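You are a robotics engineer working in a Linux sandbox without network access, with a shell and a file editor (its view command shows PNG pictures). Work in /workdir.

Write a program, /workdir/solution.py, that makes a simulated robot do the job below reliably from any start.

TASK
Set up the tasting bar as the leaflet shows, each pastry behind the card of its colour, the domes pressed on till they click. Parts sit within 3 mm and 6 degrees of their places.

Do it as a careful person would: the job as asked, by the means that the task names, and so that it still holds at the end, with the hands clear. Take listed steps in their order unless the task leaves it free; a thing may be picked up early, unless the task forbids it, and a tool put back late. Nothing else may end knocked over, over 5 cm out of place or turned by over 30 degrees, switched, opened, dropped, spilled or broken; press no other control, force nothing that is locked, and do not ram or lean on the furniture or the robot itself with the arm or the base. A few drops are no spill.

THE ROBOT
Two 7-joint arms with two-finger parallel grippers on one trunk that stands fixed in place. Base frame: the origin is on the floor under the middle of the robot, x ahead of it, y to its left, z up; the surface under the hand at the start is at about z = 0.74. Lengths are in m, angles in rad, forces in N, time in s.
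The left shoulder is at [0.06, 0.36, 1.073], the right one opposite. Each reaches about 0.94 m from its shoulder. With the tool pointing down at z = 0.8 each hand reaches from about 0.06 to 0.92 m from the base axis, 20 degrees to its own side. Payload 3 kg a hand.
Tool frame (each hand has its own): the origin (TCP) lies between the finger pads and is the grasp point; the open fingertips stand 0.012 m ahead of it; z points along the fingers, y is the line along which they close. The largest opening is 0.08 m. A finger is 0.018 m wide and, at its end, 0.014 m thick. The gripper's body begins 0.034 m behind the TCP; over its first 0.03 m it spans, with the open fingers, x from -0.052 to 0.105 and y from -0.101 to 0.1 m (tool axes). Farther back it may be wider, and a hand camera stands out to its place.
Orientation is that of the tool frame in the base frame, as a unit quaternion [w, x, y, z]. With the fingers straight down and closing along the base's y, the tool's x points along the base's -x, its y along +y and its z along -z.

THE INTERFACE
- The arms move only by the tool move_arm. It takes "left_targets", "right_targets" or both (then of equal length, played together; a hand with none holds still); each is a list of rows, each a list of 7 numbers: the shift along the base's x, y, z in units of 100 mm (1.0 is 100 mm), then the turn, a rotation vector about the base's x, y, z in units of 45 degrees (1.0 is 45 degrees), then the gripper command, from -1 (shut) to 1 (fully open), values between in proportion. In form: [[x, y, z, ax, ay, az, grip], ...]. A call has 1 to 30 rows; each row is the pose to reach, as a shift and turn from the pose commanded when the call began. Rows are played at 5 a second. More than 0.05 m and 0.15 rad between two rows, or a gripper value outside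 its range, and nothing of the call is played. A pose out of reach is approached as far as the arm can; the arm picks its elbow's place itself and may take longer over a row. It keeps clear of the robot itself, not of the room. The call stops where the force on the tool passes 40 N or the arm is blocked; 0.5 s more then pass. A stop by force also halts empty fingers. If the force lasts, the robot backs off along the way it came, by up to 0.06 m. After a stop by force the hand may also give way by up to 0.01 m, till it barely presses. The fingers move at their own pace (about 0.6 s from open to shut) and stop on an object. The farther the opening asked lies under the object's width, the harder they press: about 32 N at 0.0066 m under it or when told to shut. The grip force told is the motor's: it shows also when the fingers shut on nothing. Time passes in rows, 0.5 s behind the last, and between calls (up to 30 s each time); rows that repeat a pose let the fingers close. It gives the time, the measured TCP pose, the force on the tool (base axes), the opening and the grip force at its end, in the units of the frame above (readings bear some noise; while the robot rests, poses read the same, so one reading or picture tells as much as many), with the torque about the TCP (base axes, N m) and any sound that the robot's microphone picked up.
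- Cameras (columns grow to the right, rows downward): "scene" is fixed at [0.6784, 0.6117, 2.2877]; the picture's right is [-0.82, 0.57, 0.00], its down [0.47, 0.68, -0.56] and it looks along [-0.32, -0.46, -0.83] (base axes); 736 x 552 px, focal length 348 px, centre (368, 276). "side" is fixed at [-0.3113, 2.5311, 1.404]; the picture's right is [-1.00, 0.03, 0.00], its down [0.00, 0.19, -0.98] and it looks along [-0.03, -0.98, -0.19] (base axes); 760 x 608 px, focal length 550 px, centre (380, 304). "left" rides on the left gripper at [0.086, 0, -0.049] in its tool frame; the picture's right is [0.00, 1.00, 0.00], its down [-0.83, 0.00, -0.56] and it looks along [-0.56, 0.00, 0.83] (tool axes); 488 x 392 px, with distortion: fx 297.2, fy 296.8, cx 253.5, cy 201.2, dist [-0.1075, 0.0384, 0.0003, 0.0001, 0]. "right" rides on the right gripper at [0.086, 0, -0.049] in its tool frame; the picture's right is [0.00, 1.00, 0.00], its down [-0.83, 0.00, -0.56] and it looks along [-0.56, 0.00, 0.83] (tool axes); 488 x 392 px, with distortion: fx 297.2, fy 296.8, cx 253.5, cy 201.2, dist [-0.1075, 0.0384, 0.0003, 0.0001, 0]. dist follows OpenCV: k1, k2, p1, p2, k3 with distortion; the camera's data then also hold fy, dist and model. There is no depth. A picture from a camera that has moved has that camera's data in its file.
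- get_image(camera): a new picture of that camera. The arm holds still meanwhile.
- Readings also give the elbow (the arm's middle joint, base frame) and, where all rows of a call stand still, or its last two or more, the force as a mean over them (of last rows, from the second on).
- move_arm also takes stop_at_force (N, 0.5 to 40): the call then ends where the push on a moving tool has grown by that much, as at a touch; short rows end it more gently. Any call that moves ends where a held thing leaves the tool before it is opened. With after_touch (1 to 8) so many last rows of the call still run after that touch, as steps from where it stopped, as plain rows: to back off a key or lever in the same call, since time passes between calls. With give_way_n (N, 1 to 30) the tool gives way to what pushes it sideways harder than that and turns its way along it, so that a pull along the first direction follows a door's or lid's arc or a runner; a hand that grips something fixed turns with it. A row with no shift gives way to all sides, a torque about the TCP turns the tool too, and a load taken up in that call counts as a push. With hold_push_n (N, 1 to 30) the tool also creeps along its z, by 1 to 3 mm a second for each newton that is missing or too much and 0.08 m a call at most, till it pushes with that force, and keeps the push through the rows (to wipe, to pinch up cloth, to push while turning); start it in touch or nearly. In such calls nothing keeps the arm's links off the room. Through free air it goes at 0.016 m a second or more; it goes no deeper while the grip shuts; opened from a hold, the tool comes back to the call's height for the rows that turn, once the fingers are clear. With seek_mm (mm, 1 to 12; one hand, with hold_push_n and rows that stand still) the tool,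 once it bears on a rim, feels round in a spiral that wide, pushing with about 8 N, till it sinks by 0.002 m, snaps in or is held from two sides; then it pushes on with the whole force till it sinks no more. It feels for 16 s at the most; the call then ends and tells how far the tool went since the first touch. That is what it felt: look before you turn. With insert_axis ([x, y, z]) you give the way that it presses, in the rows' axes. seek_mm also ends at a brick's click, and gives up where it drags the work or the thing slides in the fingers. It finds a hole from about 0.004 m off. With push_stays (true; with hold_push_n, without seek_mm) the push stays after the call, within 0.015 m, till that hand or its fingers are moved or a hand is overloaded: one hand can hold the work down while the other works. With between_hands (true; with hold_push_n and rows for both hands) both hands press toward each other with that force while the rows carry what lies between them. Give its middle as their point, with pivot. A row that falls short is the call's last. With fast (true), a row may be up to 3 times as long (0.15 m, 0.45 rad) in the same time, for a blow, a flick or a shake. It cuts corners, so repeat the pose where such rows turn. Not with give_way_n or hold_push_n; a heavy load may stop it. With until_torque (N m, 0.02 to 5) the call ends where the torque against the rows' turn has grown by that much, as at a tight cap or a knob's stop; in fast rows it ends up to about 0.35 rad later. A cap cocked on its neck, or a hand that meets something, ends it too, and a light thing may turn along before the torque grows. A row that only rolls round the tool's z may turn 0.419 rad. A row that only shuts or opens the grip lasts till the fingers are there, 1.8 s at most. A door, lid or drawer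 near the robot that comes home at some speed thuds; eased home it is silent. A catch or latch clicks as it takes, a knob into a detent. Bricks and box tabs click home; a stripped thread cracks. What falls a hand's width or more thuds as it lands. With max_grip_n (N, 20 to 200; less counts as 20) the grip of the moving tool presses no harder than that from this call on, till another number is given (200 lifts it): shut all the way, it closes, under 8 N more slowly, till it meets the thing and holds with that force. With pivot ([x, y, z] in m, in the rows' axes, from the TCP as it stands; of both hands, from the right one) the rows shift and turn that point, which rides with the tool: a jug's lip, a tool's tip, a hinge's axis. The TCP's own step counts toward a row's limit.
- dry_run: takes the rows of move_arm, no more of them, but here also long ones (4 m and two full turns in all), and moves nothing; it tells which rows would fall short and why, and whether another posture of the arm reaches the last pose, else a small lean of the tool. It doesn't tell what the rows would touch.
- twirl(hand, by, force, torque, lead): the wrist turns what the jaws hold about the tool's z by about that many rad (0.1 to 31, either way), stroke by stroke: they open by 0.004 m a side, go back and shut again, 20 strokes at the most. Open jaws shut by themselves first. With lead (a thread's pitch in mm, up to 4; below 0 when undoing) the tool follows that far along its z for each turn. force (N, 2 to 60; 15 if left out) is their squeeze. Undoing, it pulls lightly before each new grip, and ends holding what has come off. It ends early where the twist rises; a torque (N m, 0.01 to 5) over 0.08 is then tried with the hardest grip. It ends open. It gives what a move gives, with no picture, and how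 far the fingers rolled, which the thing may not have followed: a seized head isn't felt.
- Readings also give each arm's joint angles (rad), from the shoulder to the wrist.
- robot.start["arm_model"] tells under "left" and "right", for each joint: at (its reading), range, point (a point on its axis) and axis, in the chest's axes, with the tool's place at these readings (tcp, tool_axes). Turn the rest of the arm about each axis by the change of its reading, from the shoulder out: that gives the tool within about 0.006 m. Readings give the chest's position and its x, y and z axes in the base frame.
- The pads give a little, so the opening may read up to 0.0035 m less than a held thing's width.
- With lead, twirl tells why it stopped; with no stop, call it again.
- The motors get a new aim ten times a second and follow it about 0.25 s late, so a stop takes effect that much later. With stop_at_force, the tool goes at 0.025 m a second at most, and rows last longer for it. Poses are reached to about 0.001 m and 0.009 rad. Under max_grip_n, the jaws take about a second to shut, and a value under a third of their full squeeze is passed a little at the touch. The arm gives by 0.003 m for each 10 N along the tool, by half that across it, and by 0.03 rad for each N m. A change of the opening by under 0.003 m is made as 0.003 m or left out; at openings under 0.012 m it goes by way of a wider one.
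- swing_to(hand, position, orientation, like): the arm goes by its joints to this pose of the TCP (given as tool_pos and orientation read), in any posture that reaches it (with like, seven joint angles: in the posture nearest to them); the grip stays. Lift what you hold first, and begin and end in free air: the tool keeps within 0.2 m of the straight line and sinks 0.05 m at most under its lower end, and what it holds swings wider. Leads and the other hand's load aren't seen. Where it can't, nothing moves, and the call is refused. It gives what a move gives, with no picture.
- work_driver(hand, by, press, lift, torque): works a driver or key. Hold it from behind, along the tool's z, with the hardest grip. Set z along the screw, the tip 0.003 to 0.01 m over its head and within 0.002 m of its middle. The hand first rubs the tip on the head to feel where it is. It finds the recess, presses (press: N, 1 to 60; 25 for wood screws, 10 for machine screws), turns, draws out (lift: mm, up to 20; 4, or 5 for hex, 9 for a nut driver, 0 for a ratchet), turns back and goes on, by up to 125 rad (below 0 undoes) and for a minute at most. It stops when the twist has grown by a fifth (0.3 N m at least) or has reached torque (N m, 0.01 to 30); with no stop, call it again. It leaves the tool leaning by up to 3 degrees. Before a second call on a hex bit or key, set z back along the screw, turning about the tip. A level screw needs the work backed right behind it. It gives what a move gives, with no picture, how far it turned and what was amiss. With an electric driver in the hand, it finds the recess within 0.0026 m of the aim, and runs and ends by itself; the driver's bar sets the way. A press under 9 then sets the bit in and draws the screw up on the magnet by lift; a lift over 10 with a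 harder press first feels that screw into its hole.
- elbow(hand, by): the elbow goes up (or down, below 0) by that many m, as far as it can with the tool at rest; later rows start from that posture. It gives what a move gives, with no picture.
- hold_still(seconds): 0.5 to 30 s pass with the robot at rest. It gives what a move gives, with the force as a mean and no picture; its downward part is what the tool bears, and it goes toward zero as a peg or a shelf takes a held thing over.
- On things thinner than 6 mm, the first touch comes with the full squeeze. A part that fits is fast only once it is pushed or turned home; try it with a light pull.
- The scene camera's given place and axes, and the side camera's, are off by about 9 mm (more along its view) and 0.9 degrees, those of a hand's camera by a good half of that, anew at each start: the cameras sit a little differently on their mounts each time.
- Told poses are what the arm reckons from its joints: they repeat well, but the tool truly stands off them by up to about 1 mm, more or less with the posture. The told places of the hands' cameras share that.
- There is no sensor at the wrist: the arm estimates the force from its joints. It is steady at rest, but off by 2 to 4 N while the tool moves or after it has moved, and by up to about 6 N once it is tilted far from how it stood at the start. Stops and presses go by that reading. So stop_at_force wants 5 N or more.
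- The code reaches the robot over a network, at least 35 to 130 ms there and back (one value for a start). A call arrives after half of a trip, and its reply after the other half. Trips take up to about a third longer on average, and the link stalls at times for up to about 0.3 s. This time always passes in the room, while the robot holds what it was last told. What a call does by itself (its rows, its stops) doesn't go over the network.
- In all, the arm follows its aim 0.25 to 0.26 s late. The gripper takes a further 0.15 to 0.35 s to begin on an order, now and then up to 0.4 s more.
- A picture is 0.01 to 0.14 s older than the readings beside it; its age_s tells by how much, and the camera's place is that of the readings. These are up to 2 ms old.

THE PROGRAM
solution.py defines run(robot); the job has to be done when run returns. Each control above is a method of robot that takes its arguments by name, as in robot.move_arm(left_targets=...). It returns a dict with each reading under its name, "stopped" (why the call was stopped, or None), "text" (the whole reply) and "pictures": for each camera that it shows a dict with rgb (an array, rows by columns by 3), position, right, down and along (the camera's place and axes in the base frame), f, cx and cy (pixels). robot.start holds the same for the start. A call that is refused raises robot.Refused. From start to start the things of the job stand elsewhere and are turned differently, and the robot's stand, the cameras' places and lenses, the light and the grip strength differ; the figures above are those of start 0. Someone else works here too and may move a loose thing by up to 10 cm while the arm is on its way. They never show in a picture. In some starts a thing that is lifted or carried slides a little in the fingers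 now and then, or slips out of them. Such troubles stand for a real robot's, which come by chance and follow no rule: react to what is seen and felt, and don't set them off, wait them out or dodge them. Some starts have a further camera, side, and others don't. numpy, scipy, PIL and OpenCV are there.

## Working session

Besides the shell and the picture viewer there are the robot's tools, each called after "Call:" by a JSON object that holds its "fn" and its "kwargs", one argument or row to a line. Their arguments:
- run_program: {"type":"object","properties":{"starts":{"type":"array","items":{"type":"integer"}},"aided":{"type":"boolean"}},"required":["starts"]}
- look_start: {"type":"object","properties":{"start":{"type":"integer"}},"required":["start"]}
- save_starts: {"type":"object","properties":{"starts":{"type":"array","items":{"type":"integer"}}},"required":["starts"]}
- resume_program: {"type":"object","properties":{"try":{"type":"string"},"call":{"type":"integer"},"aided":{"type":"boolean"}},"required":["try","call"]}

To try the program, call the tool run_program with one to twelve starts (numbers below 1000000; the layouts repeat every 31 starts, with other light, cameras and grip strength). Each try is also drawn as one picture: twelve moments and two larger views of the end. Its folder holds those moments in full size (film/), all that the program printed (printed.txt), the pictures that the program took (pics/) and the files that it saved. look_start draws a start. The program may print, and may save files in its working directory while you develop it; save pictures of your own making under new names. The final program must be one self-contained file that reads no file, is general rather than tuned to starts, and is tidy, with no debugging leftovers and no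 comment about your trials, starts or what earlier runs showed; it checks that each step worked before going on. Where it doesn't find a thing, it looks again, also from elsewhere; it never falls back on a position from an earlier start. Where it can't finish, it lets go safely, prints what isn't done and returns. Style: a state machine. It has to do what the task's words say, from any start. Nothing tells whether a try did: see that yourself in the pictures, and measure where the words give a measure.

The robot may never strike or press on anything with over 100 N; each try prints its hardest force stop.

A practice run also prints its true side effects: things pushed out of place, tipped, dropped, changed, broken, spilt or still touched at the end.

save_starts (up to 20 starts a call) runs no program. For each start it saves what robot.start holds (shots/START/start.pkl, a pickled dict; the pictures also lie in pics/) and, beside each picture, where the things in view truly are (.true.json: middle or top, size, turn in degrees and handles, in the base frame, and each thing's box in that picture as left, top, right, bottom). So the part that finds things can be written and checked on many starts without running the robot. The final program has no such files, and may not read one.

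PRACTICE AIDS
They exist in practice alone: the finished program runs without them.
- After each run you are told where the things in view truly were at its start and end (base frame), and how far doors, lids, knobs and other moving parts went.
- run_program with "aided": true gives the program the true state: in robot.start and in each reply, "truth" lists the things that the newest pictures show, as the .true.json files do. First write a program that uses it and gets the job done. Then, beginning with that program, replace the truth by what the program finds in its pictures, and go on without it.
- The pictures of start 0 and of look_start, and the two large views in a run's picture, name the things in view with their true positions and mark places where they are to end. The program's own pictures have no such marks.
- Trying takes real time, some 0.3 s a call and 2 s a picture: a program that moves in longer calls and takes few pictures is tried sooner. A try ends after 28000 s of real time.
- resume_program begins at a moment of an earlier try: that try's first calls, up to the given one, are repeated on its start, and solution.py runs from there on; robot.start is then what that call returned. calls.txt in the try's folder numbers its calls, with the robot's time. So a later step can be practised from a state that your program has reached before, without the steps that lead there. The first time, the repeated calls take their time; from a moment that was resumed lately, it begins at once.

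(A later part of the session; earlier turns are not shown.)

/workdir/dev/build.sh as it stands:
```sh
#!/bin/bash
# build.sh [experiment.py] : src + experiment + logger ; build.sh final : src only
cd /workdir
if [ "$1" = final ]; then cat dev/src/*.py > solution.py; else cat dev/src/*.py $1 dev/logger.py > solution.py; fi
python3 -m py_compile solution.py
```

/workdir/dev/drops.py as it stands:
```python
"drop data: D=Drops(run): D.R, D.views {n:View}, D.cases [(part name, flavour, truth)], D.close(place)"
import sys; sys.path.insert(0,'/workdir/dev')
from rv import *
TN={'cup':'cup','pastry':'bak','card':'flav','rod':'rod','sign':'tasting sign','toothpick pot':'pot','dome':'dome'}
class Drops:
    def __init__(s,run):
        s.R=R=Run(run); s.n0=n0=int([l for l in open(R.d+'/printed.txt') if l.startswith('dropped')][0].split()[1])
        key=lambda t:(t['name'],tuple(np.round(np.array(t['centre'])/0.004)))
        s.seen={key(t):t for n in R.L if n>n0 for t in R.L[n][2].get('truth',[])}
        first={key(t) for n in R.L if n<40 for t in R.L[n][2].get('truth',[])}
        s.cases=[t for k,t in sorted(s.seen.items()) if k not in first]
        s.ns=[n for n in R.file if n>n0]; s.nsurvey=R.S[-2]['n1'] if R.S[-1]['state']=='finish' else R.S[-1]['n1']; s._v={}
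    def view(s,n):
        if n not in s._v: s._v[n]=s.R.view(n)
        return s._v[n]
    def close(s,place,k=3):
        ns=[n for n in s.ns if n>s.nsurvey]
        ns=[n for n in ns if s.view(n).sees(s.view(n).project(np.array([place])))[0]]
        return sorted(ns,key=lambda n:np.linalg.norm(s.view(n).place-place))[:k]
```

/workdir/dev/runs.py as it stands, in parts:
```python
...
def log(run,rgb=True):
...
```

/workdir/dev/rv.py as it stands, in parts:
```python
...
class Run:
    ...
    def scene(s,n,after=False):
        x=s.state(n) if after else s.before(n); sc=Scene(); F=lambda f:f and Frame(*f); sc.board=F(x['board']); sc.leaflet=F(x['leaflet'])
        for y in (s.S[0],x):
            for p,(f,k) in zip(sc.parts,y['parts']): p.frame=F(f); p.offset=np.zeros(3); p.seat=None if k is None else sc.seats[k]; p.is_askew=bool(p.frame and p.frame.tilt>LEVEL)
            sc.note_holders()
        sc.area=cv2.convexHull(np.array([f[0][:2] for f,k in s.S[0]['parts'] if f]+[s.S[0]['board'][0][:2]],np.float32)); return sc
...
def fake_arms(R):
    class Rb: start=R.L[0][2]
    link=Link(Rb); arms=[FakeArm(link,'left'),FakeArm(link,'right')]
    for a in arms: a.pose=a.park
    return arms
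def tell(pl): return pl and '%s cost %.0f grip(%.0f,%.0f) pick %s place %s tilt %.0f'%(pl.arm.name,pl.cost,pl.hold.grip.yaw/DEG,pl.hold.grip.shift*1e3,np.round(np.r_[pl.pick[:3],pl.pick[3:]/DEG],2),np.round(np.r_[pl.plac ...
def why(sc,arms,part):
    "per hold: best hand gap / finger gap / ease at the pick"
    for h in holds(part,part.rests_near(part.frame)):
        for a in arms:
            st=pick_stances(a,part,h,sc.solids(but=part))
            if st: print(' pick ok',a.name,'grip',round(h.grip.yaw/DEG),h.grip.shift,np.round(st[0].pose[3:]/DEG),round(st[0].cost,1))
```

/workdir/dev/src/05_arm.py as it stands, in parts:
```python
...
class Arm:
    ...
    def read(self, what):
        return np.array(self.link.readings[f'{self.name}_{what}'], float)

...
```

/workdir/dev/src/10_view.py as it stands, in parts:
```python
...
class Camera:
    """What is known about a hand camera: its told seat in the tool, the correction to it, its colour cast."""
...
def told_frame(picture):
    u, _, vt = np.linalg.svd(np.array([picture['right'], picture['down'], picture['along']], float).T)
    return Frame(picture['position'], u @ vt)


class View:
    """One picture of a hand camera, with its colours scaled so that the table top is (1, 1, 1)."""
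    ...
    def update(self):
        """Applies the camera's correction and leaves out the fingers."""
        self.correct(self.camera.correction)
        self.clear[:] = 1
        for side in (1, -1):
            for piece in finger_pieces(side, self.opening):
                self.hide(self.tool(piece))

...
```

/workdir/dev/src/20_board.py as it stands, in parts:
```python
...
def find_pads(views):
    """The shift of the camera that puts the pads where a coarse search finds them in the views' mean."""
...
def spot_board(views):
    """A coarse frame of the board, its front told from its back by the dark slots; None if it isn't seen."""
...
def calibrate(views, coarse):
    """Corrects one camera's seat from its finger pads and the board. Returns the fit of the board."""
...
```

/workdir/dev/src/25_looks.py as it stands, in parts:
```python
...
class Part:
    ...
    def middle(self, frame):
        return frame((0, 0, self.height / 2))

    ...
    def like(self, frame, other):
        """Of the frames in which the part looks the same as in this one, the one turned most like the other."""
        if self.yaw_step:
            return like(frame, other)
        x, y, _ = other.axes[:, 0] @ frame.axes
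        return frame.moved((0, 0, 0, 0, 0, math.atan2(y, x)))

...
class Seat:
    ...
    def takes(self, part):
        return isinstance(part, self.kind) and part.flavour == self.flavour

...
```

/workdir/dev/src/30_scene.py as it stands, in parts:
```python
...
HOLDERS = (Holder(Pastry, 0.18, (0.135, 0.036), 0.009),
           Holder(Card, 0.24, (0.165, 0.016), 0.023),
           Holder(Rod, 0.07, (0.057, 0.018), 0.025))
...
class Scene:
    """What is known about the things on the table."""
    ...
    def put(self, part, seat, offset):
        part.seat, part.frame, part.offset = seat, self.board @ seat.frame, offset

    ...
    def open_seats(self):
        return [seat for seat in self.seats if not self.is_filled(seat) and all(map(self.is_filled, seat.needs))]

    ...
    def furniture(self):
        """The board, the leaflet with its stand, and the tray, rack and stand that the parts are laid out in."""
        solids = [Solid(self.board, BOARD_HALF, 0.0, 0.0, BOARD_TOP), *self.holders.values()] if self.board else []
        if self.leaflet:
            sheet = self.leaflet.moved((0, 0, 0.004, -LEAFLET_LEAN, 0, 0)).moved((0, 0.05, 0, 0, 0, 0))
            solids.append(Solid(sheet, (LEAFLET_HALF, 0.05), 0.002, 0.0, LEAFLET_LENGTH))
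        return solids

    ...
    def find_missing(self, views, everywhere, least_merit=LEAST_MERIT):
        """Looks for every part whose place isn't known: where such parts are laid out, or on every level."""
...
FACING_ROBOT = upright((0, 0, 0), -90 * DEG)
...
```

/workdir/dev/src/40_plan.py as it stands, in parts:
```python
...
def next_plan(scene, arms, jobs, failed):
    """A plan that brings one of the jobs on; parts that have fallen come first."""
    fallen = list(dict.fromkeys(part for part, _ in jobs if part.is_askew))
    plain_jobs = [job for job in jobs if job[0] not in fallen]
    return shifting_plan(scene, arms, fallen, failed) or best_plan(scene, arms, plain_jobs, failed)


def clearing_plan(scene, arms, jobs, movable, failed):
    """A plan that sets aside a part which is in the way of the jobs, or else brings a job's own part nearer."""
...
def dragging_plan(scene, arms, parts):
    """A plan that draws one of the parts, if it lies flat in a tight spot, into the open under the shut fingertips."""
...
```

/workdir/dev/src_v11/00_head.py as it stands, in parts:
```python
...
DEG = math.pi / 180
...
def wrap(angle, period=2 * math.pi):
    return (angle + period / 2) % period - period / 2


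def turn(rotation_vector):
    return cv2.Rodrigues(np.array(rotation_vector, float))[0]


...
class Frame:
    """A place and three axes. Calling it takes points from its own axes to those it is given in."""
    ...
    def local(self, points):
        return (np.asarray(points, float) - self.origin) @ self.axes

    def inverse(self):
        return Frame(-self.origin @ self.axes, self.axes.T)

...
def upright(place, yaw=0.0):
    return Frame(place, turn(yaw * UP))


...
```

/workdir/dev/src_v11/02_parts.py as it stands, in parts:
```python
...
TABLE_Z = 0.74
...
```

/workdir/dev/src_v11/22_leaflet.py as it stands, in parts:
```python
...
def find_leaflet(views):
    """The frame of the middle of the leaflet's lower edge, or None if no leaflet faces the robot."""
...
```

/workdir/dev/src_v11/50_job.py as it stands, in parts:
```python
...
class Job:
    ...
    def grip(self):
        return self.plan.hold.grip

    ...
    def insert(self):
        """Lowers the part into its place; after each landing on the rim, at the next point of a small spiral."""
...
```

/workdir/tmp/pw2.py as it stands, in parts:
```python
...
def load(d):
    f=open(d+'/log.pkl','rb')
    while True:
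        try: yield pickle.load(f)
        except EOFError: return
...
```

View /workdir/tmp/a.png

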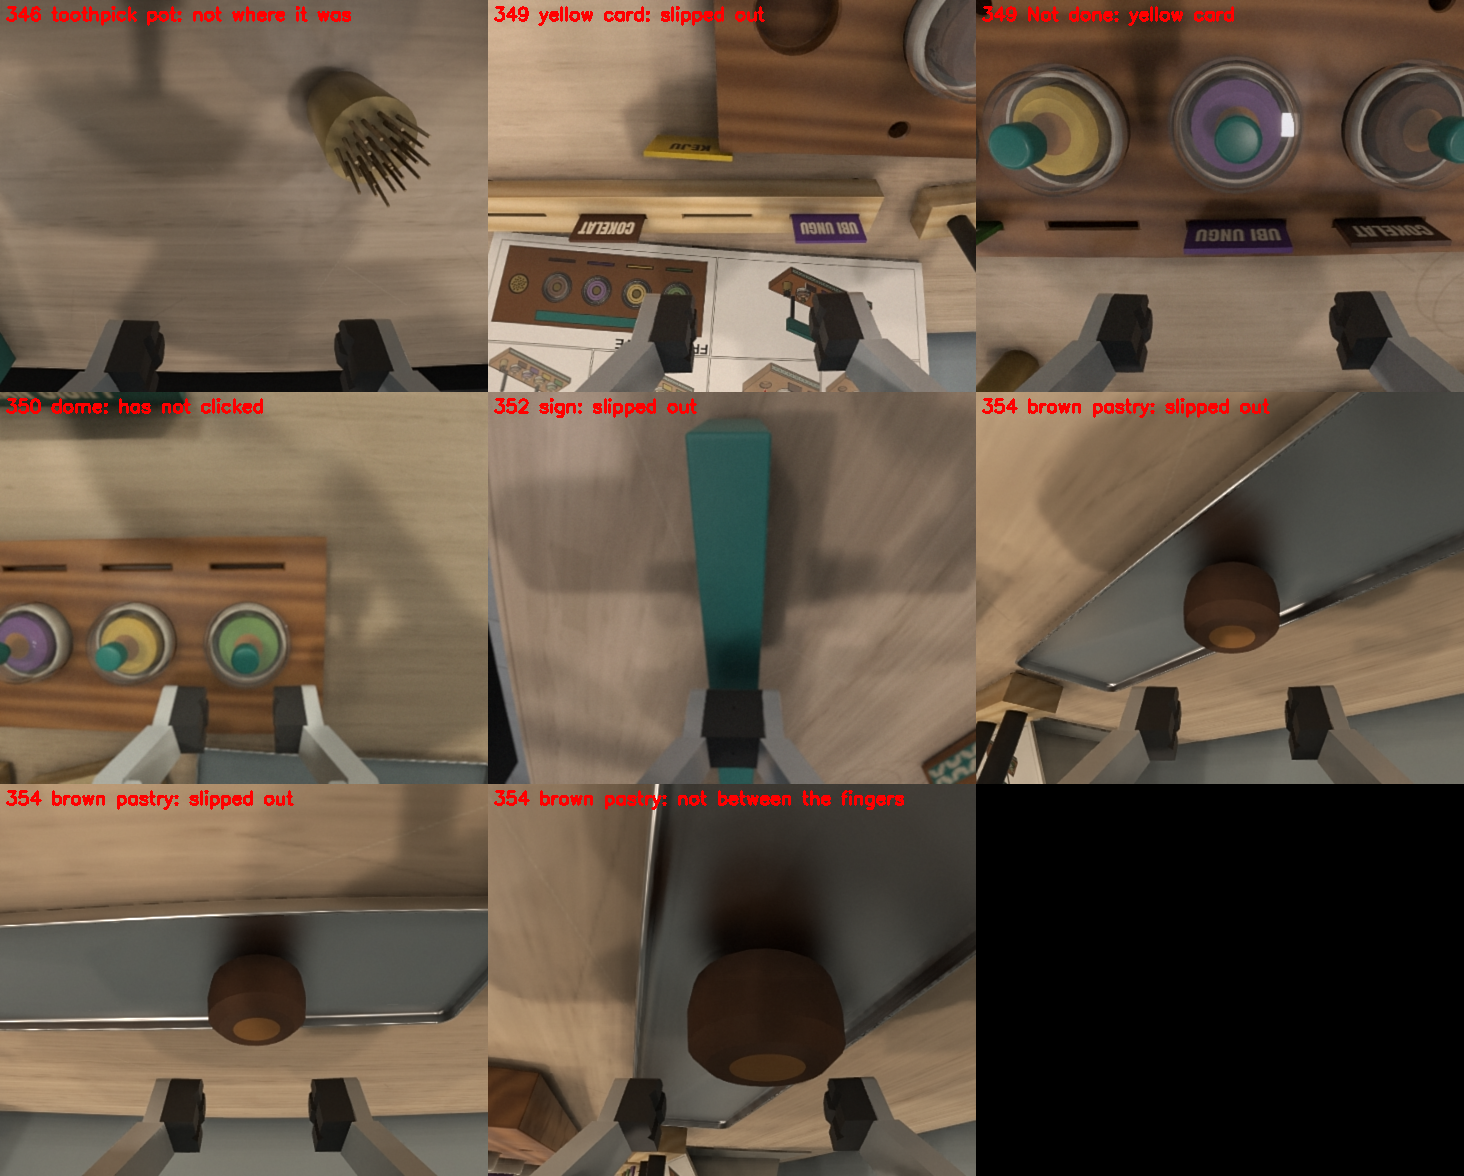

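```bash
cd /workdir; cat dev/rv.py | head -80; cat dev/t_case.py; ls shots | head -40; ls runs/058_start349/pix/*.png | awk -F/ '{printf "%s ", $NF}' | cut -c 1200-
```

```text
"Replay helpers for v2 logs: R=Run(name); R.view(n) = View of the get_image call n; R.scene(n) = scene as known before call n; R.state(n)"
import sys; sys.path.insert(0,'/workdir/dev')
from runs import *
G=lib(); globals().update(G)
class Run:
    def __init__(s,run):
        s.run=run; s.d=f'/workdir/runs/{run}'; s.L={}; s.rd={}; s.file={}; rd=None; keep(s.d)
        fs=iter(sorted([f for f in glob.glob(s.d+'/pix/*.png') if not os.path.basename(f).startswith('000')],key=lambda f:int(os.path.basename(f).split('_')[0])))
        for n,name,kw,r in log(run,False):
            if 'left_tool_pos' in r: rd=r
            s.L[n]=(name,kw,r); s.rd[n]=rd
            if name=='get_image': s.file[n]=next(fs,None)
        s.S=[]
        with open(s.d+'/scenes.pkl','rb') as f:
            while True:
                try: s.S.append(pickle.load(f))
                except EOFError: break
        if os.path.exists(s.d+'/parent.pkl'):
            P=pickle.load(open(s.d+'/parent.pkl','rb')); s.S=[dict(P['first'],n0=-2,n1=-1),dict(P['x'],n0=-1,n1=0)]+s.S
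            s.L[0][2].setdefault('arm_model',P['arm_model']); s.L[0][2].setdefault('chest position',P['chest'])
        s.cams={}
        for h,c in s.S[-1]['cams'].items():
            cam=Camera.__new__(Camera); cam.seat=Frame(*c[0]); cam.correction=c[1]; cam.table_tint=c[2]; s.cams[h]=cam
    def view(s,n):
        name,kw,r=s.L[n]; h=kw['camera']; p=dict(r['pictures'][h]); p['rgb']=cv2.imread(s.file[n])[:,:,::-1].copy()
        return View(p,s.cams[h],s.rd[n][h+'_grip_width'])
    def state(s,n): return next(x for x in s.S if n<=x['n1'])
    def before(s,n): return s.S[max(0,s.S.index(s.state(n))-1)] if False else s.S[max(0,[i for i,x in enumerate(s.S) if x['n0']<n<=x['n1']][0]-1)]
    def scene(s,n,after=False):
        x=s.state(n) if after else s.before(n); sc=Scene(); F=lambda f:f and Frame(*f); sc.board=F(x['board']); sc.leaflet=F(x['leaflet'])
        for y in (s.S[0],x):
            for p,(f,k) in zip(sc.parts,y['parts']): p.frame=F(f); p.offset=np.zeros(3); p.seat=None if k is None else sc.seats[k]; p.is_askew=bool(p.frame and p.frame.tilt>LEVEL)
            sc.note_holders()
        sc.area=cv2.convexHull(np.array([f[0][:2] for f,k in s.S[0]['parts'] if f]+[s.S[0]['board'][0][:2]],np.float32)); return sc
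    def looks(s,state=None,kind=None):
        names=[p.name for p in Scene().parts]
        return [n for n in s.file if n<=s.S[-1]['n1'] and (state is None or s.state(n)['state'] in state) and (kind is None or s.state(n)['part'] is not None and names[s.state(n)['part']] in kind)]
    def truth(s,n,name): return [t for t in s.L[n][2].get('truth',[]) if name in t['name']]
def show(ims,cols,scale=1.0,labels=None): sheet(ims,'/workdir/tmp/a.png',cols,scale,labels or ['']*len(ims))
class FakeArm(Arm):
    pose=None
def fake_arms(R):
    class Rb: start=R.L[0][2]
    link=Link(Rb); arms=[FakeArm(link,'left'),FakeArm(link,'right')]
    for a in arms: a.pose=a.park
    return arms
def tell(pl): return pl and '%s cost %.0f grip(%.0f,%.0f) pick %s place %s tilt %.0f'%(pl.arm.name,pl.cost,pl.hold.grip.yaw/DEG,pl.hold.grip.shift*1e3,np.round(np.r_[pl.pick[:3],pl.pick[3:]/DEG],2),np.round(np.r_[pl.place[:3],pl.place[3:]/DEG],2),pl.seat.frame.tilt/DEG)
def why(sc,arms,part):
    "per hold: best hand gap / finger gap / ease at the pick"
    for h in holds(part,part.rests_near(part.frame)):
        for a in arms:
            st=pick_stances(a,part,h,sc.solids(but=part))
            if st: print(' pick ok',a.name,'grip',round(h.grip.yaw/DEG),h.grip.shift,np.round(st[0].pose[3:]/DEG),round(st[0].cost,1))
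"t_case.py [filter]: logged drop cases: finder and planner"
import sys,time; sys.path.insert(0,'/workdir/dev')
from drops import *
CASES=[('036_start7',5,'dome'),('036_start7',60,'dome'),('037_start10',5,'brown pastry'),('037_start10',70,'brown pastry'),('038_start46',5,'cup'),('038_start46',70,'cup'),
('051_start117',1540,'rod'),('051_start117',1800,'rod'),('051_start117',2160,'rod'),('051_start114',1090,'rod'),('051_start117',1345,'rod'),
('051_start106',1097,'toothpick pot'),('051_start106',1206,'toothpick pot'),('051_start100',832,'toothpick pot'),('051_start105',641,'toothpick pot'),('051_start105',713,'toothpick pot'),('051_start105',882,'toothpick pot'),('051_start114',915,'toothpick pot'),('051_start114',985,'toothpick pot'),('051_start117',1247,'toothpick pot'),('051_start56',1124,'toothpick pot'),('051_start56',1231,'toothpick pot'),('051_start56',1326,'toothpick pot'),
('051_start106',990,'brown card'),('051_start106',1044,'brown card'),
]
def case(run,n,name):
    R=Run(run); x=R.state(n); views=[R.view(m) for m in R.file if x['n0']<m<=x['n1']]; sc=R.scene(n); first=R.scene(R.S[0]['n1'],True); sc.holders=first.holders
    part=next(p for p in sc.parts if str(p)==name and not p.frame); b=R.before(n); rd=R.rd[x['n0']]
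    T=[t for m in R.L if m>x['n0'] and m<x['n1']+150 for t in R.truth(m,TN[part.name]) if (part.flavour or '') in t['name'] and not any(q.frame and str(q)==name and np.linalg.norm(q.middle(q.frame)-t['centre'])<.008 for q in sc.parts)]
    return R,sc,part,views,(T[0] if T else None)
if __name__=='__main__':
  for i,(run,n,name) in enumerate(CASES):
    if not any(a==str(i) or a in name or a=='all' for a in sys.argv[1:]): continue
    R,sc,part,views,t=case(run,n,name); t0=time.time(); notes=[]
    sc.parts=[p for p in sc.parts if p.frame or p is part]; nf=sc.note_found; sc.find_missing(views,True); part.frame or (sc.find_missing(views,True,.15),print("(weak)",end="")); f=part.frame
    line='%d %s %s truth %s: '%(i,run[1:3]+'_'+run[9:],name,t and (t['centre'],t['tilt']))
    line+='t%.0f err%s'%(f.tilt/DEG,t and np.round((part.middle(f)-t['centre'])*1e3).astype(int).tolist()) if f else 'NOT FOUND'
    line+=' %.0fs'%(time.time()-t0)
    if f and not part.seat:
        arms=fake_arms(R); seat=next(s for s in sc.open_seats() if s.takes(part))
        for _ in range(6):
            jobs=[(part,seat)]; pl=next_plan(sc,arms,jobs,[]) or clearing_plan(sc,arms,jobs,[p for p in sc.parts if p.frame and not p.seat and p.stands_free],[]) or dragging_plan(sc,arms,[part])
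            if not pl: line+=' NO PLAN'; break
            line+=' %s%s%d>%d[%.0f]'%(pl.part.name[:3]+':' if pl.part is not part else '',pl.arm.name[0],round(pl.pick[4]/DEG),round(pl.place[4]/DEG),pl.cost)
            if isinstance(pl.seat,Seat): break
            pl.part.frame=pl.seat.frame; pl.part.is_askew=pl.seat.frame.tilt>.1
    print(line,'%.0fs'%(time.time()-t0),flush=True)
0
1
10
11
12
13
14
15
16
17
18
19
2
20
21
22
23
24
25
26
27
28
29
3
30
4
5
6
7
8
9
.png 410_right.png 413_right.png 417_right.png 420_right.png 423_right.png 435_right.png 440_right.png 444_right.png 447_right.png 451_right.png 455_right.png 458_right.png 464_right.png 468_right.png 471_right.png 475_right.png 479_right.png 486_left.png 489_left.png 492_left.png 495_left.png 498_left.png 502_left.png 510_right.png 513_right.png 516_right.png 519_right.png 522_right.png 526_right.png 529_right.png 532_right.png 536_right.png 541_right.png 544_right.png 548_right.png 551_right.png 554_right.png 560_right.png 564_right.png 567_right.png 572_right.png 575_right.png 578_right.png 585_right.png 590_right.png 593_right.png 597_right.png 601_right.png 604_right.png 609_right.png 615_right.png 622_left.png 625_left.png 628_left.png 631_left.png 634_left.png 639_left.png 646_right.png 649_right.png 652_right.png 655_right.png 658_right.png 662_right.png 666_right.png 670_right.png 674_right.png 677_right.png 680_right.png 686_right.png 690_right.png 693_right.png 697_right.png 700_right.png 703_right.png 710_right.png 714_right.png 717_right.png 721_right.png 724_right.png 727_right.png 733_right.png 740_left.png 744_left.png 748_left.png 751_left.png 754_left.png 760_left.png 767_left.png 770_left.png 773_left.png 776_left.png 779_left.png 783_left.png 791_right.png 794_right.png 797_right.png 800_right.png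 803_right.png 807_right.png 
```

```bash
cd /workdir; cat > dev/nolog.py <<'E'
"Scene and views of a run without a log, from its pictures: sc,view=first(run); view(n)"
import sys,glob,os,json; sys.path.insert(0,'/workdir/dev')
from rv import *
SEAT=Frame((0.086,0,-0.049),np.array([[0,1,0],[-0.829,0,-0.559],[-0.559,0,0.829]]).T)
def first(run):
    fs={int(os.path.basename(f).split('_')[0]):f for f in glob.glob(f'/workdir/runs/{run}/pix/*.png') if not os.path.basename(f).startswith('000')}
    cams={}
    def view(n,opening=.08):
        f=fs[n]; p=json.load(open(f[:-4]+'.json')); p['rgb']=cv2.imread(f)[:,:,::-1].copy(); h=f[:-4].split('_')[-1]
        if h not in cams: cams[h]=Camera(p,told_frame(p)@SEAT.inverse())
        v=View(p,cams[h],opening); v.rgb=p['rgb']; return v
    vs0=[view(n) for n in sorted(fs)[:12]]
    own=[[v for v in vs0 if v.camera is c] for c in cams.values()]
    for vs in own:
        vs[0].camera.correction[:3]=find_pads(vs)
        for v in vs: v.update()
    coarse=spot_board(vs0); fits=[calibrate(vs,coarse) for vs in own]
    sc=Scene(); sc.board=upright((*fits[0].frame.origin[:2],TABLE_Z),fits[0].frame.yaw); sc.leaflet=find_leaflet(vs0); sc.find_missing(vs0,False)
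    return sc,view,sorted(fs)
E
cat > tmp/c349.py <<'E'
import sys; sys.path.insert(0,'/workdir/dev')
from nolog import *
sc,view,ns=first('058_start349')
for seat in sc.seats:
    if seat.kind in (Cup,Pastry,Dome) or seat.kind is Card and seat.flavour!='yellow': sc.put(next(p for p in sc.parts if seat.takes(p) and not p.seat),seat,np.zeros(3))
card=next(p for p in sc.parts if str(p)=='yellow card'); card.frame=None
vs=[view(n) for n in ns if 486<=n<=536]
sc.find_missing(vs,True); f=card.frame
print('found',f and (card.middle(f).round(4),f.yaw/DEG,f.tilt/DEG,card.is_askew,sc.board.local(f.origin)))
arms=fake_arms(Run('056_start322')); seat=next(s for s in sc.open_seats() if s.takes(card))
if f:
    why(sc,arms,card); print(tell(next_plan(sc,arms,[(card,seat)],[])))
E
python3 tmp/c349.py
```

```text
found (array([ 0.7173, -0.3281,  0.7685]), -96.54082479182482, 8.537736462515939e-07, False, array([0.21825611, 0.06956354, 0.0105    ]))
None
```

```bash
cd /workdir; cat dev/drops.py dev/t_fallen.py; cat tmp/fn.sh; ls runs | tr '\n' ' '
```

```text
"drop data: D=Drops(run): D.R, D.views {n:View}, D.cases [(part name, flavour, truth)], D.close(place)"
import sys; sys.path.insert(0,'/workdir/dev')
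from rv import *
TN={'cup':'cup','pastry':'bak','card':'flav','rod':'rod','sign':'tasting sign','toothpick pot':'pot','dome':'dome'}
class Drops:
    def __init__(s,run):
        s.R=R=Run(run); s.n0=n0=int([l for l in open(R.d+'/printed.txt') if l.startswith('dropped')][0].split()[1])
        key=lambda t:(t['name'],tuple(np.round(np.array(t['centre'])/0.004)))
        s.seen={key(t):t for n in R.L if n>n0 for t in R.L[n][2].get('truth',[])}
        first={key(t) for n in R.L if n<40 for t in R.L[n][2].get('truth',[])}
        s.cases=[t for k,t in sorted(s.seen.items()) if k not in first]
        s.ns=[n for n in R.file if n>n0]; s.nsurvey=R.S[-2]['n1'] if R.S[-1]['state']=='finish' else R.S[-1]['n1']; s._v={}
    def view(s,n):
        if n not in s._v: s._v[n]=s.R.view(n)
        return s._v[n]
    def close(s,place,k=3):
        ns=[n for n in s.ns if n>s.nsurvey]
        ns=[n for n in ns if s.view(n).sees(s.view(n).project(np.array([place])))[0]]
        return sorted(ns,key=lambda n:np.linalg.norm(s.view(n).place-place))[:k]
import sys,time; sys.path.insert(0,"/workdir/dev")
from drops import *
def mk(t):
    k=next(c for c in (Cup,Pastry,Card,Rod,Sign,Pot,Dome) if TN[c.name] in t['name']); return k,(t['name'].split()[0] if k in(Pastry,Card) else None)
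def setup(D,t):
    "scene knowing everything that was not dropped; views: last survey round + close looks"
    R=D.R; sc=R.scene(D.nsurvey,True); k,fl=mk(t)
    for p in sc.parts:
        if p.frame and not any(TN[p.name] in u['name'] and (p.flavour or '') in u['name'] and u['tilt']<3 and apart(u['centre'],p.frame.origin)<.008 for u in D.seen.values()) and (p.name not in('dome','toothpick pot') or apart(t['centre'],p.frame.origin)<.04): p.frame=None
    part=next((p for p in sc.parts if isinstance(p,k) and p.flavour==fl and not p.frame),None) or k(fl)
    ns=[n for n in D.ns if n<=D.nsurvey][:12]+D.close(t['centre'],3)
    return sc,part,ns
if __name__=='__main__':
  for run in sys.argv[2:]:
    D=Drops(run)
    for t in D.cases:
        if sys.argv[1]!='all' and sys.argv[1] not in t['name']: continue
        sc,part,ns=setup(D,t); t0=time.time(); views=[D.view(n) for n in ns]
        f=sorted([(.8*m,x,'f') for m,x in sc.fallen_candidates(part,views)]+[(.9*m,x,'u') for h in {0,BOARD_TOP,part.seated_at,part.stands_at} for m,x in sc.candidates(part,views,.74+h)],key=lambda e:-e[0])
        print(run[9:],part,t['tilt'],'%.0fs'%(time.time()-t0),' | '.join('%s%.2f t%.0f d%.0f z%.0f'%(k,s,x.tilt/DEG,apart(part.middle(x),t['centre'])*1e3,(part.middle(x)[2]-t['centre'][2])*1e3) for s,x,k in f[:4] if s>.15),flush=True)
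        if f and f[0][0]>.3 and t['tilt']>45:
            v=D.view(D.close(t['centre'],1)[0]); x=f[0][1]; im=draw(v,part.lying_outline(x.local(v.place)),x,1); cv2.circle(im,tuple(v.project(x((0,0,part.height))).round().astype(int).tolist()),4,(255,0,0),-1)
            r=max(110,int(part.height*1700),int(part.half[0]*3000)); cv2.imwrite('/workdir/tmp/f_%s_%d.png'%(run,D.cases.index(t)),cv2.resize(cv2.getRectSubPix(im,(r,r),tuple(map(float,v.project(part.middle(x))))),(170,170)))
mkinj () 
{ 
    ( echo;
    echo "SEED=$1; KINDS=$2; DROP=$3";
    cat dev/exp_inject.py ) > tmp/exp.py;
    dev/build.sh tmp/exp.py
}
003_start0 004_start0 005_start0 006_start0 006_start5 007_start1 007_start10 007_start11 007_start12 007_start13 007_start2 007_start3 007_start4 007_start6 007_start7 007_start8 007_start9 008_start0 009_start0 010_start0 011_start12 012_start12 013_start0 014_start0 014_start31 014_start62 015_start0 015_start31 015_start62 015_start93 016_start0 016_start31 016_start62 016_start93 017_start0 017_start62 017_start93 018_start0 018_start31 018_start62 018_start93 019_start0 019_start124 019_start155 019_start62 020_start124 020_start155 020_start62 021_start0 021_start124 021_start155 022_start0 022_start1 022_start6 023_start1 023_start19 023_start23 023_start25 023_start28 023_start4 023_start5 023_start6 024_start4 025_start1 025_start23 025_start25 025_start26 025_start4 025_start5 026_start1 026_start23 026_start4 026_start5 027_start0 027_start19 027_start4 027_start6 028_start0 028_start19 029_start0 029_start19 030_start0 030_start19 031_start10 031_start2 031_start7 032_start45 032_start46 032_start47 032_start48 032_start49 032_start51 033_start45 033_start46 033_start47 033_start48 033_start49 033_start51 034_start45 034_start46 034_start48 034_start51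 035_start10 035_start2 035_start46 035_start7 036_start7 037_start10 038_start46 039_start7 040_start10 041_start7 042_start32 042_start34 042_start36 042_start53 042_start54 042_start59 043_start0 044_start0 044_start31 044_start62 045_start0 045_start124 045_start155 046_start10 047_start10 048_start33 048_start35 048_start37 048_start40 048_start56 048_start57 049_start100 049_start101 049_start103 049_start104 049_start105 049_start106 049_start112 049_start114 049_start117 049_start120 049_start122 049_start123 050_start123 051_start100 051_start105 051_start106 051_start114 051_start117 051_start56 052_start200 052_start202 052_start207 052_start210 053_start100 054_start310 054_start311 054_start312 054_start313 054_start314 054_start315 054_start316 054_start317 054_start318 054_start319 054_start320 054_start321 055_start312 055_start316 055_start318 055_start319 056_start322 056_start323 056_start324 056_start325 056_start326 056_start327 056_start328 056_start329 056_start330 056_start331 057_start332 057_start333 057_start334 057_start335 057_start336 057_start337 057_start338 057_start339 057_start340 057_start341 057_start342 057_start343 058_start344 058_start345 058_start346 058_start347 058_start348 058_start349 058_start350 058_start351 058_start352 058_start353 058_start354 058_start355 ## context 12
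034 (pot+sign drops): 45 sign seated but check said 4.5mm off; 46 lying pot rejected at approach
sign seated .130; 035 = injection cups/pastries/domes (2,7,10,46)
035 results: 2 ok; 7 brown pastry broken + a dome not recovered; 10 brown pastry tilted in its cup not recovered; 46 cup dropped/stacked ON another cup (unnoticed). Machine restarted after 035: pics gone
```

```bash
cd /workdir; cat > tmp/cd.py <<'E'
import sys; sys.path.insert(0,'/workdir/dev')
from rv import *
tot=0
for d in sorted(glob.glob('/workdir/runs/0[2-5]*')):
    run=os.path.basename(d)
    try: L=list(log(run,False))
    except Exception as e: continue
    B=None; seen={}
    for n,name,kw,r in L:
        for t in r.get('truth',[]) or []:
            if 'board' in t['name']: B=upright((*t['centre'][:2],.74),t['yaw']*DEG)
            if 'flav' in t['name'] and B and t['centre'][2]<.80 and (t['tilt']>7 or t['centre'][2]<.765):
                k=(t['name'][:3],tuple(t['centre'])); e=seen.setdefault(k,[n,n,t,B]); e[1]=n
    o=[];done=set()
    for k,(a,b,t,B) in seen.items():
        if b-a>12 and k[0] not in done: done.add(k[0]); o.append('%s t%d %s y%d'%(k[0],t['tilt'],np.round(B.local(t['centre'])*1e3).astype(int).tolist(),wrap(t['yaw']*DEG-B.yaw,math.pi)/DEG))
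    if o: print(run,' | '.join(o),[l.strip() for l in open(d+'/printed.txt') if 'Not done' in l and 'card' in l][:4],flush=True)
E
timeout 570 python3 tmp/cd.py | cut -c1-260
```

```text
022_start1 gre t90 [310, -98, 1] y0 ['Not done: green card', 'Not done: yellow card', 'Not done: brown card']
022_start6 bro t90 [378, -15, 1] y4 ['Not done: purple card', 'Not done: brown card']
023_start25 bro t8 [91, -47, 48] y0 ['Not done: brown card']
023_start28 bro t90 [341, -157, 1] y0 ['Not done: brown card']
023_start5 bro t79 [273, 198, 4] y4 ['Not done: brown card']
026_start23 pur t90 [157, 132, 1] y3 ['Not done: purple card']
027_start0 bro t90 [253, 67, 25] y85 | yel t85 [265, 79, 3] y-2 []
027_start19 gre t90 [39, 91, 1] y0 | yel t90 [393, 95, 1] y1 | pur t90 [138, 134, 1] y4 []
027_start4 gre t90 [-210, -117, 1] y-4 | pur t90 [-18, -103, 1] y-9 | yel t90 [-269, -72, 1] y31 []
027_start6 pur t76 [93, 89, 27] y1 | bro t90 [134, 6, 31] y1 | gre t123 [167, 89, 11] y2 []
028_start0 bro t90 [156, -16, 31] y26 ['Not done: brown card']
028_start19 bro t44 [269, 146, 13] y1 ['Not done: brown card']
029_start0 bro t90 [90, -91, 1] y0 | gre t90 [167, -16, 31] y-5 | yel t90 [228, 90, 1] y-88 ['Not done: brown card']
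029_start19 bro t90 [221, 107, 1] y1 | yel t85 [243, 109, 8] y40 | gre t90 [-30, 1, 31] y0 | pur t47 [122, 142, 13] y1 ['Not done: green card', 'Not done: purple card']
030_start0 gre t90 [234, -185, 1] y-14 ['Not done: green card', 'Not done: yellow card', 'Not done: purple card', 'Not done: brown card']
030_start19 gre t90 [-327, -81, 1] y-5 ['Not done: green card', 'Not done: yellow card', 'Not done: purple card', 'Not done: brown card']
031_start10 gre t90 [-22, 38, 31] y22 | pur t90 [44, 91, 1] y0 | bro t90 [142, 69, 31] y3 | yel t5 [246, 156, 18] y6 ['Not done: green card', 'Not done: yellow card', 'Not done: purple card']
031_start2 bro t14 [212, 78, 18] y-1 | gre t43 [217, 137, 14] y1 | yel t90 [-16, -54, 31] y2 ['Not done: green card', 'Not done: brown card']
031_start7 gre t91 [-33, 41, 40] y24 | yel t71 [-21, -91, 7] y-2 | pur t90 [42, 41, 31] y-24 ['Not done: green card', 'Not done: yellow card', 'Not done: purple card']
033_start47 yel t90 [390, 106, 1] y1 []
051_start100 yel t90 [10, -46, 31] y1 []
051_start105 gre t90 [190, -16, 31] y4 []
051_start106 pur t90 [136, 99, 1] y-3 | bro t90 [160, -35, 31] y-1 ['Not done: brown card']
051_start114 bro t90 [239, 29, 1] y-1 | yel t90 [316, 92, 1] y1 []
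051_start117 bro t90 [102, -60, 31] y0 []
051_start56 bro t1 [316, 79, 18] y-1 | pur t90 [21, -60, 31] y1 []
054_start311 yel t90 [251, 97, 1] y2 []
056_start329 yel t90 [314, 23, 1] y2 []
```

```bash
cd /workdir; cat > dev/t_lean.py <<'E'
"t_lean.py RUN.. : plans for cards that lean on the board or the rack"
import sys,time; sys.path.insert(0,'/workdir/dev')
from rv import *
def leaning(solid,u,side,tilt):
    "card whose back touches the top edge (or face) of the solid's side"
    t=tilt*DEG; h=min(solid.high,.036*math.cos(t)); d=h*math.tan(t)+.0015/math.cos(t)
    return solid.frame@Frame((u,side*(solid.half[1]+d),.0015*math.sin(t)),turn((side*t,0,0)))
for run in sys.argv[1:]:
    R=Run(run); arms=fake_arms(R); out=[]
    for what,u,side,tilt in (('b',.215,1,14),('b',.15,1,14),('b',.15,1,40),('b',.05,-1,14),('b',.05,-1,40),('r',-.1,-1,45),('r',0,-1,45),('r',0,-1,14)):
        sc=R.scene(R.S[0]['n1'],True)
        for seat in sc.seats:
            if seat.kind in (Cup,Pastry,Dome) or seat.kind is Card and seat.flavour!='yellow': sc.put(next(p for p in sc.parts if seat.takes(p) and not p.seat),seat,np.zeros(3))
        part=next(p for p in sc.parts if str(p)=='yellow card'); seat=next(s for s in sc.open_seats() if s.takes(part))
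        rack=sc.holders[HOLDERS[1]]; rack.frame=like(rack.frame,FACING_ROBOT)
        part.frame=leaning(sc.furniture()[0] if what=='b' else rack,u,side,tilt); part.is_askew=True; line=''
        for _ in range(4):
            jobs=[(part,seat)]; pl=next_plan(sc,arms,jobs,[]) or clearing_plan(sc,arms,jobs,[p for p in sc.parts if p.frame and not p.seat and p.stands_free],[]) or dragging_plan(sc,arms,[part])
            if not pl: line+=' NONE'; break
            line+=' %s%d:%d>%d'%(pl.part.name[:3] if pl.part is not part else '',pl.hold.grip.width*1e3,round(pl.pick[4]/DEG),round(pl.place[4]/DEG))
            if isinstance(pl.seat,Seat): break
            pl.part.frame=pl.seat.frame; pl.part.is_askew=pl.seat.frame.tilt>.1
        out.append(f'{what}{u},{side},{tilt}:{line}')
    print(run[9:],' | '.join(out),flush=True)
E
(timeout 500 python3 dev/t_lean.py 054_start318 054_start312 056_start322 056_start324 > tmp/o1.txt & timeout 500 python3 dev/t_lean.py 056_start326 056_start328 054_start315 054_start310 > tmp/o2.txt; wait); cat tmp/o1.txt tmp/o2.txt
```

```text
318 b0.215,1,14: NONE | b0.15,1,14: NONE | b0.15,1,40: 50:20>-20 | b0.05,-1,14: NONE | b0.05,-1,40: 50:13>-27 | r-0.1,-1,45: 50:25>-20 | r0,-1,45: 50:25>-20 | r0,-1,14: NONE
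312 b0.215,1,14: NONE | b0.15,1,14: NONE | b0.15,1,40: 50:13>-27 | b0.05,-1,14: NONE | b0.05,-1,40: 50:13>-27 | r-0.1,-1,45: 50:18>-27 | r0,-1,45: 50:18>-27 | r0,-1,14: NONE
322 b0.215,1,14: NONE | b0.15,1,14: NONE | b0.15,1,40: 50:6>-34 | b0.05,-1,14: NONE | b0.05,-1,40: 50:6>-34 | r-0.1,-1,45: 50:25>-20 50:56>-34 | r0,-1,45: 50:25>-20 50:56>-34 | r0,-1,14: NONE
324 b0.215,1,14: NONE | b0.15,1,14: NONE | b0.15,1,40: 50:6>-34 | b0.05,-1,14: NONE | b0.05,-1,40: 50:6>-34 | r-0.1,-1,45: 50:25>-20 50:56>-34 | r0,-1,45: 50:11>-34 | r0,-1,14: NONE
326 b0.215,1,14: NONE | b0.15,1,14: NONE | b0.15,1,40: 50:13>-27 | b0.05,-1,14: NONE | b0.05,-1,40: 50:6>-34 | r-0.1,-1,45: 50:-10>35 50:56>-34 | r0,-1,45: 50:3>48 50:56>-34 | r0,-1,14: NONE
328 b0.215,1,14: NONE | b0.15,1,14: NONE | b0.15,1,40: 50:20>-20 | b0.05,-1,14: NONE | b0.05,-1,40: 50:13>-27 | r-0.1,-1,45: 50:3>48 50:63>-27 | r0,-1,45: 50:-10>35 50:63>-27 | r0,-1,14: NONE
315 b0.215,1,14: NONE | b0.15,1,14: NONE | b0.15,1,40: 50:13>-27 | b0.05,-1,14: NONE | b0.05,-1,40: 50:6>-34 | r-0.1,-1,45: 50:11>-34 | r0,-1,45: 50:18>-27 | r0,-1,14: NONE
310 b0.215,1,14: NONE | b0.15,1,14: NONE | b0.15,1,40: 50:20>-20 | b0.05,-1,14: NONE | b0.05,-1,40: 50:-8>42 50:70>-20 | r-0.1,-1,45: 50:3>48 50:70>-20 | r0,-1,45: 50:-17>28 50:70>-20 | r0,-1,14: NONE
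```

```bash
cd /workdir; python3 - <<'E'
s=open('tmp/end57.py').read()
a=s.index('D={'); b=s.index('W=(')
D='''D={
344:((605,22,-87),[(605,10),(597,167),(546,164,-88),(601,89),(602,89),(549,86,-87),(597,167),(604,11),(553,9,-87),(609,-66),(608,-67),(558,-69,-87)],[(655,125),(664,-75)],(659,24,-87)),
345:((613,45,94),[(622,-99),(623,-100),(673,-96,94),(607,135),(617,-20),(668,-18,94),(617,-22),(613,56),(663,59,94),(612,56),(607,134),(658,138,93)],[(565,-58),(551,141)],(558,41,-86)),
346:((620,53,-93),[(622,121),(625,198),(574,200,-93),(615,-36),(622,121),(571,122,-93),(619,43),(619,42),(566,45,-93),(626,199),(615,-36),(564,-33,-93)],[(679,151),(670,-49)],(674,51,-92)),
347:((628,-43,-92),[(630,24),(633,102),(582,104,-92),(625,-132),(630,24),(578,26,-92),(628,-54),(628,-54),(576,-53,-92),(632,101),(625,-132),(574,-130,-92)],[(686,55),(679,-145)],(683,-46,88)),
348:((633,53,-89),[(634,-36),(629,198),(579,196,-89),(629,197),(631,119),(579,118,-89),(632,41),(633,41),(580,41,-89),(631,119),(635,-36),(582,-38,-89)],[(686,154),(690,-46)],(688,55,-89)),
349:((647,-110,-90),[(647,-43),(647,35),(595,35,-90),(647,-199),(647,-43),(724,-328,-94),(647,-120),(648,-121),(595,-121,-90),(648,34),(647,-199),(595,-199,-90)],[(702,-10),(702,-210)],(703,-109,-90)),
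350:((628,-104,-88),[(631,-194),(622,42),(572,39,-88),(623,40),(626,-38),(574,-39,-88),(625,-38),(628,-115),(575,-117,-88),(628,-116),(631,-193),(579,-195,-89)],[(680,-2),(687,-202)],(683,-102,92)),
351:((574,-7,-97),[(573,-19),(592,137),(540,142,-97),(564,-95),(582,60),(531,65,-96),(581,59),(572,-18),(522,-13,-97),(591,137),(564,-96),(513,-89,-97)],[(616,-113),(640,85)],(628,-13,-97)),
352:((615,-11,-93),[(618,55),(623,134),(571,136,-93),(622,133),(619,56),(566,58,-93),(610,-100),(615,-22),(562,-20,-93),(614,-23),(611,-100),(559,-97,-93)],[(675,86),(665,-113)],(670,-14,-93)),
353:((667,75,-94),[(676,220),(676,220),(625,223,-94),(662,-14),(672,142),(620,146,-94),(667,64),(666,64),(614,68,-94),(672,143),(661,-13),(609,-10,-94)],[(715,-28),(729,171)],(722,72,-94)),
354:((647,-165,-89),[(646,-176),(646,-19),(594,-21,-89),(646,-98),(646,-98),(594,-98,-89),(644,-20),(648,-175),(596,-176,-89),(648,-254),(648,-254),(597,-254,-89)],[(701,-64),(704,-264)],(702,-164,91)),
355:((642,154,-91),[(645,299),(645,299),(593,300,-91),(643,221),(643,221),(593,222,-91),(640,64),(642,143),(591,144,-91),(642,143),(640,65),(589,66,-91)],[(699,253),(695,53)],(697,152,-91))}
'''
open('tmp/end58.py','w').write(s[:a]+D+s[b:])
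E
python3 tmp/end58.py; python3 tmp/dm.py $(cd runs; ls -d 058_*)
```

```text
344 as printed: cup 1.2 pastry 1.7 card 1.0 rod 1.2 sign 1.3 | board within its rounding: cup 1.1 pastry 1.1 card 1.1 rod 0.6 sign 0.9 | yaw 1.0
345 as printed: cup 1.3 pastry 2.0 card 2.0 rod 0.6 sign 0.2 | board within its rounding: cup 0.9 pastry 1.5 card 1.3 rod 0.5 sign 0.7 | yaw 1.0
346 as printed: cup 2.0 pastry 2.6 card 1.7 rod 1.5 sign 1.3 | board within its rounding: cup 0.8 pastry 1.1 card 1.1 rod 0.1 sign 0.4 | yaw 1.0
347 as printed: cup 1.4 pastry 0.4 card 1.1 rod 0.5 sign 1.1 | board within its rounding: cup 0.8 pastry 0.7 card 1.7 rod 0.5 sign 1.0 | yaw 0.0
348 as printed: cup 1.8 pastry 1.5 card 1.4 rod 0.3 sign 1.0 | board within its rounding: cup 0.9 pastry 0.7 card 1.7 rod 0.8 sign 1.4 | yaw 0.0
349 as printed: cup 1.4 pastry 1.0 card 312.8 rod 0.0 sign 1.4 | board within its rounding: cup 1.2 pastry 0.9 card 312.9 rod 0.4 sign 1.4 | yaw 4.0
350 as printed: cup 1.2 pastry 1.4 card 1.4 rod 0.5 sign 0.1 | board within its rounding: cup 0.7 pastry 1.8 card 1.5 rod 0.9 sign 0.5 | yaw 1.0
351 as printed: cup 1.3 pastry 1.1 card 1.7 rod 1.0 sign 0.9 | board within its rounding: cup 1.0 pastry 1.3 card 1.5 rod 0.7 sign 0.9 | yaw 1.0
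352 as printed: cup 1.1 pastry 0.7 card 0.9 rod 0.8 sign 0.1 | board within its rounding: cup 0.6 pastry 1.2 card 1.0 rod 1.0 sign 0.3 | yaw 0.0
353 as printed: cup 1.2 pastry 1.2 card 0.6 rod 0.6 sign 0.8 | board within its rounding: cup 1.0 pastry 0.8 card 0.8 rod 0.8 sign 0.4 | yaw 0.0
354 as printed: cup 1.2 pastry 1.8 card 1.5 rod 0.8 sign 0.0 | board within its rounding: cup 1.0 pastry 1.8 card 1.5 rod 0.8 sign 0.2 | yaw 0.0
355 as printed: cup 1.1 pastry 0.5 card 1.8 rod 0.3 sign 1.0 | board within its rounding: cup 0.9 pastry 0.3 card 1.7 rod 0.2 sign 0.8 | yaw 0.0
058_start344 pot, domes (x,y,z mm): -0.4,-0.3,0.6 | 0.2,-0.2,-1.1 | -0.2,-0.4,-0.9 | 0.5,-0.2,-1.0 | -0.6,0.2,-0.9
058_start345 pot, domes (x,y,z mm): 0.3,-0.0,0.6 | 0.3,1.4,-1.1 | 0.3,1.5,-1.8 | 0.3,0.7,-1.5 | 0.7,0.1,-0.8
058_start346 pot, domes (x,y,z mm): -0.6,-0.3,1.0 | -1.1,0.5,-1.8 | -0.7,-0.2,-1.0 | -0.3,-0.2,-1.0 | -0.3,-0.5,-0.4
058_start347 pot, domes (x,y,z mm): -0.3,1.3,0.6 | 0.1,-0.0,-1.6 | -0.5,-0.2,-1.6 | -0.7,0.1,-1.0 | -0.9,-0.1,-0.5
058_start348 pot, domes (x,y,z mm): 0.1,0.4,0.8 | 0.6,-0.2,-1.3 | 0.6,-0.2,-0.7 | 0.1,-0.5,-1.1 | -0.4,0.0,-0.9
058_start349 pot, domes (x,y,z mm): 0.3,-0.2,-0.1 | 0.5,0.2,-1.5 | -0.6,-0.9,-1.4 | -0.6,-0.3,-1.2 | 0.5,-0.0,-1.4
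058_start350 pot, domes (x,y,z mm): -0.5,0.5,0.7 | 0.9,-0.1,-0.5 | 0.5,-0.5,-1.3 | 0.6,0.3,-1.1 | 1.2,0.5,-1.4
058_start351 pot, domes (x,y,z mm): 0.3,0.7,1.5 | -0.3,0.6,-1.4 | -0.6,-0.3,-1.2 | -0.3,1.0,-1.4 | -1.1,0.8,-1.2
058_start352 pot, domes (x,y,z mm): -0.1,0.5,1.2 | 0.6,-0.2,-0.7 | 0.3,0.1,-1.4 | 0.2,0.0,-1.2 | 0.2,-0.4,-1.0
058_start353 pot, domes (x,y,z mm): -0.9,0.0,1.0 | 0.2,-0.4,-1.0 | -1.0,0.6,-0.8 | -0.4,0.6,-0.8 | 0.5,0.3,-1.0
058_start354 pot, domes (x,y,z mm): 0.4,1.2,0.5 | -0.0,-0.8,-0.7 | -0.1,0.4,-1.1 | -0.2,-0.7,-0.8 | 0.6,0.4,-1.6
058_start355 pot, domes (x,y,z mm): -0.2,0.1,2.3 | 0.2,-0.2,-1.4 | 0.4,-0.4,-1.1 | -0.1,0.7,-1.2 | 0.5,0.5,-0.9
```

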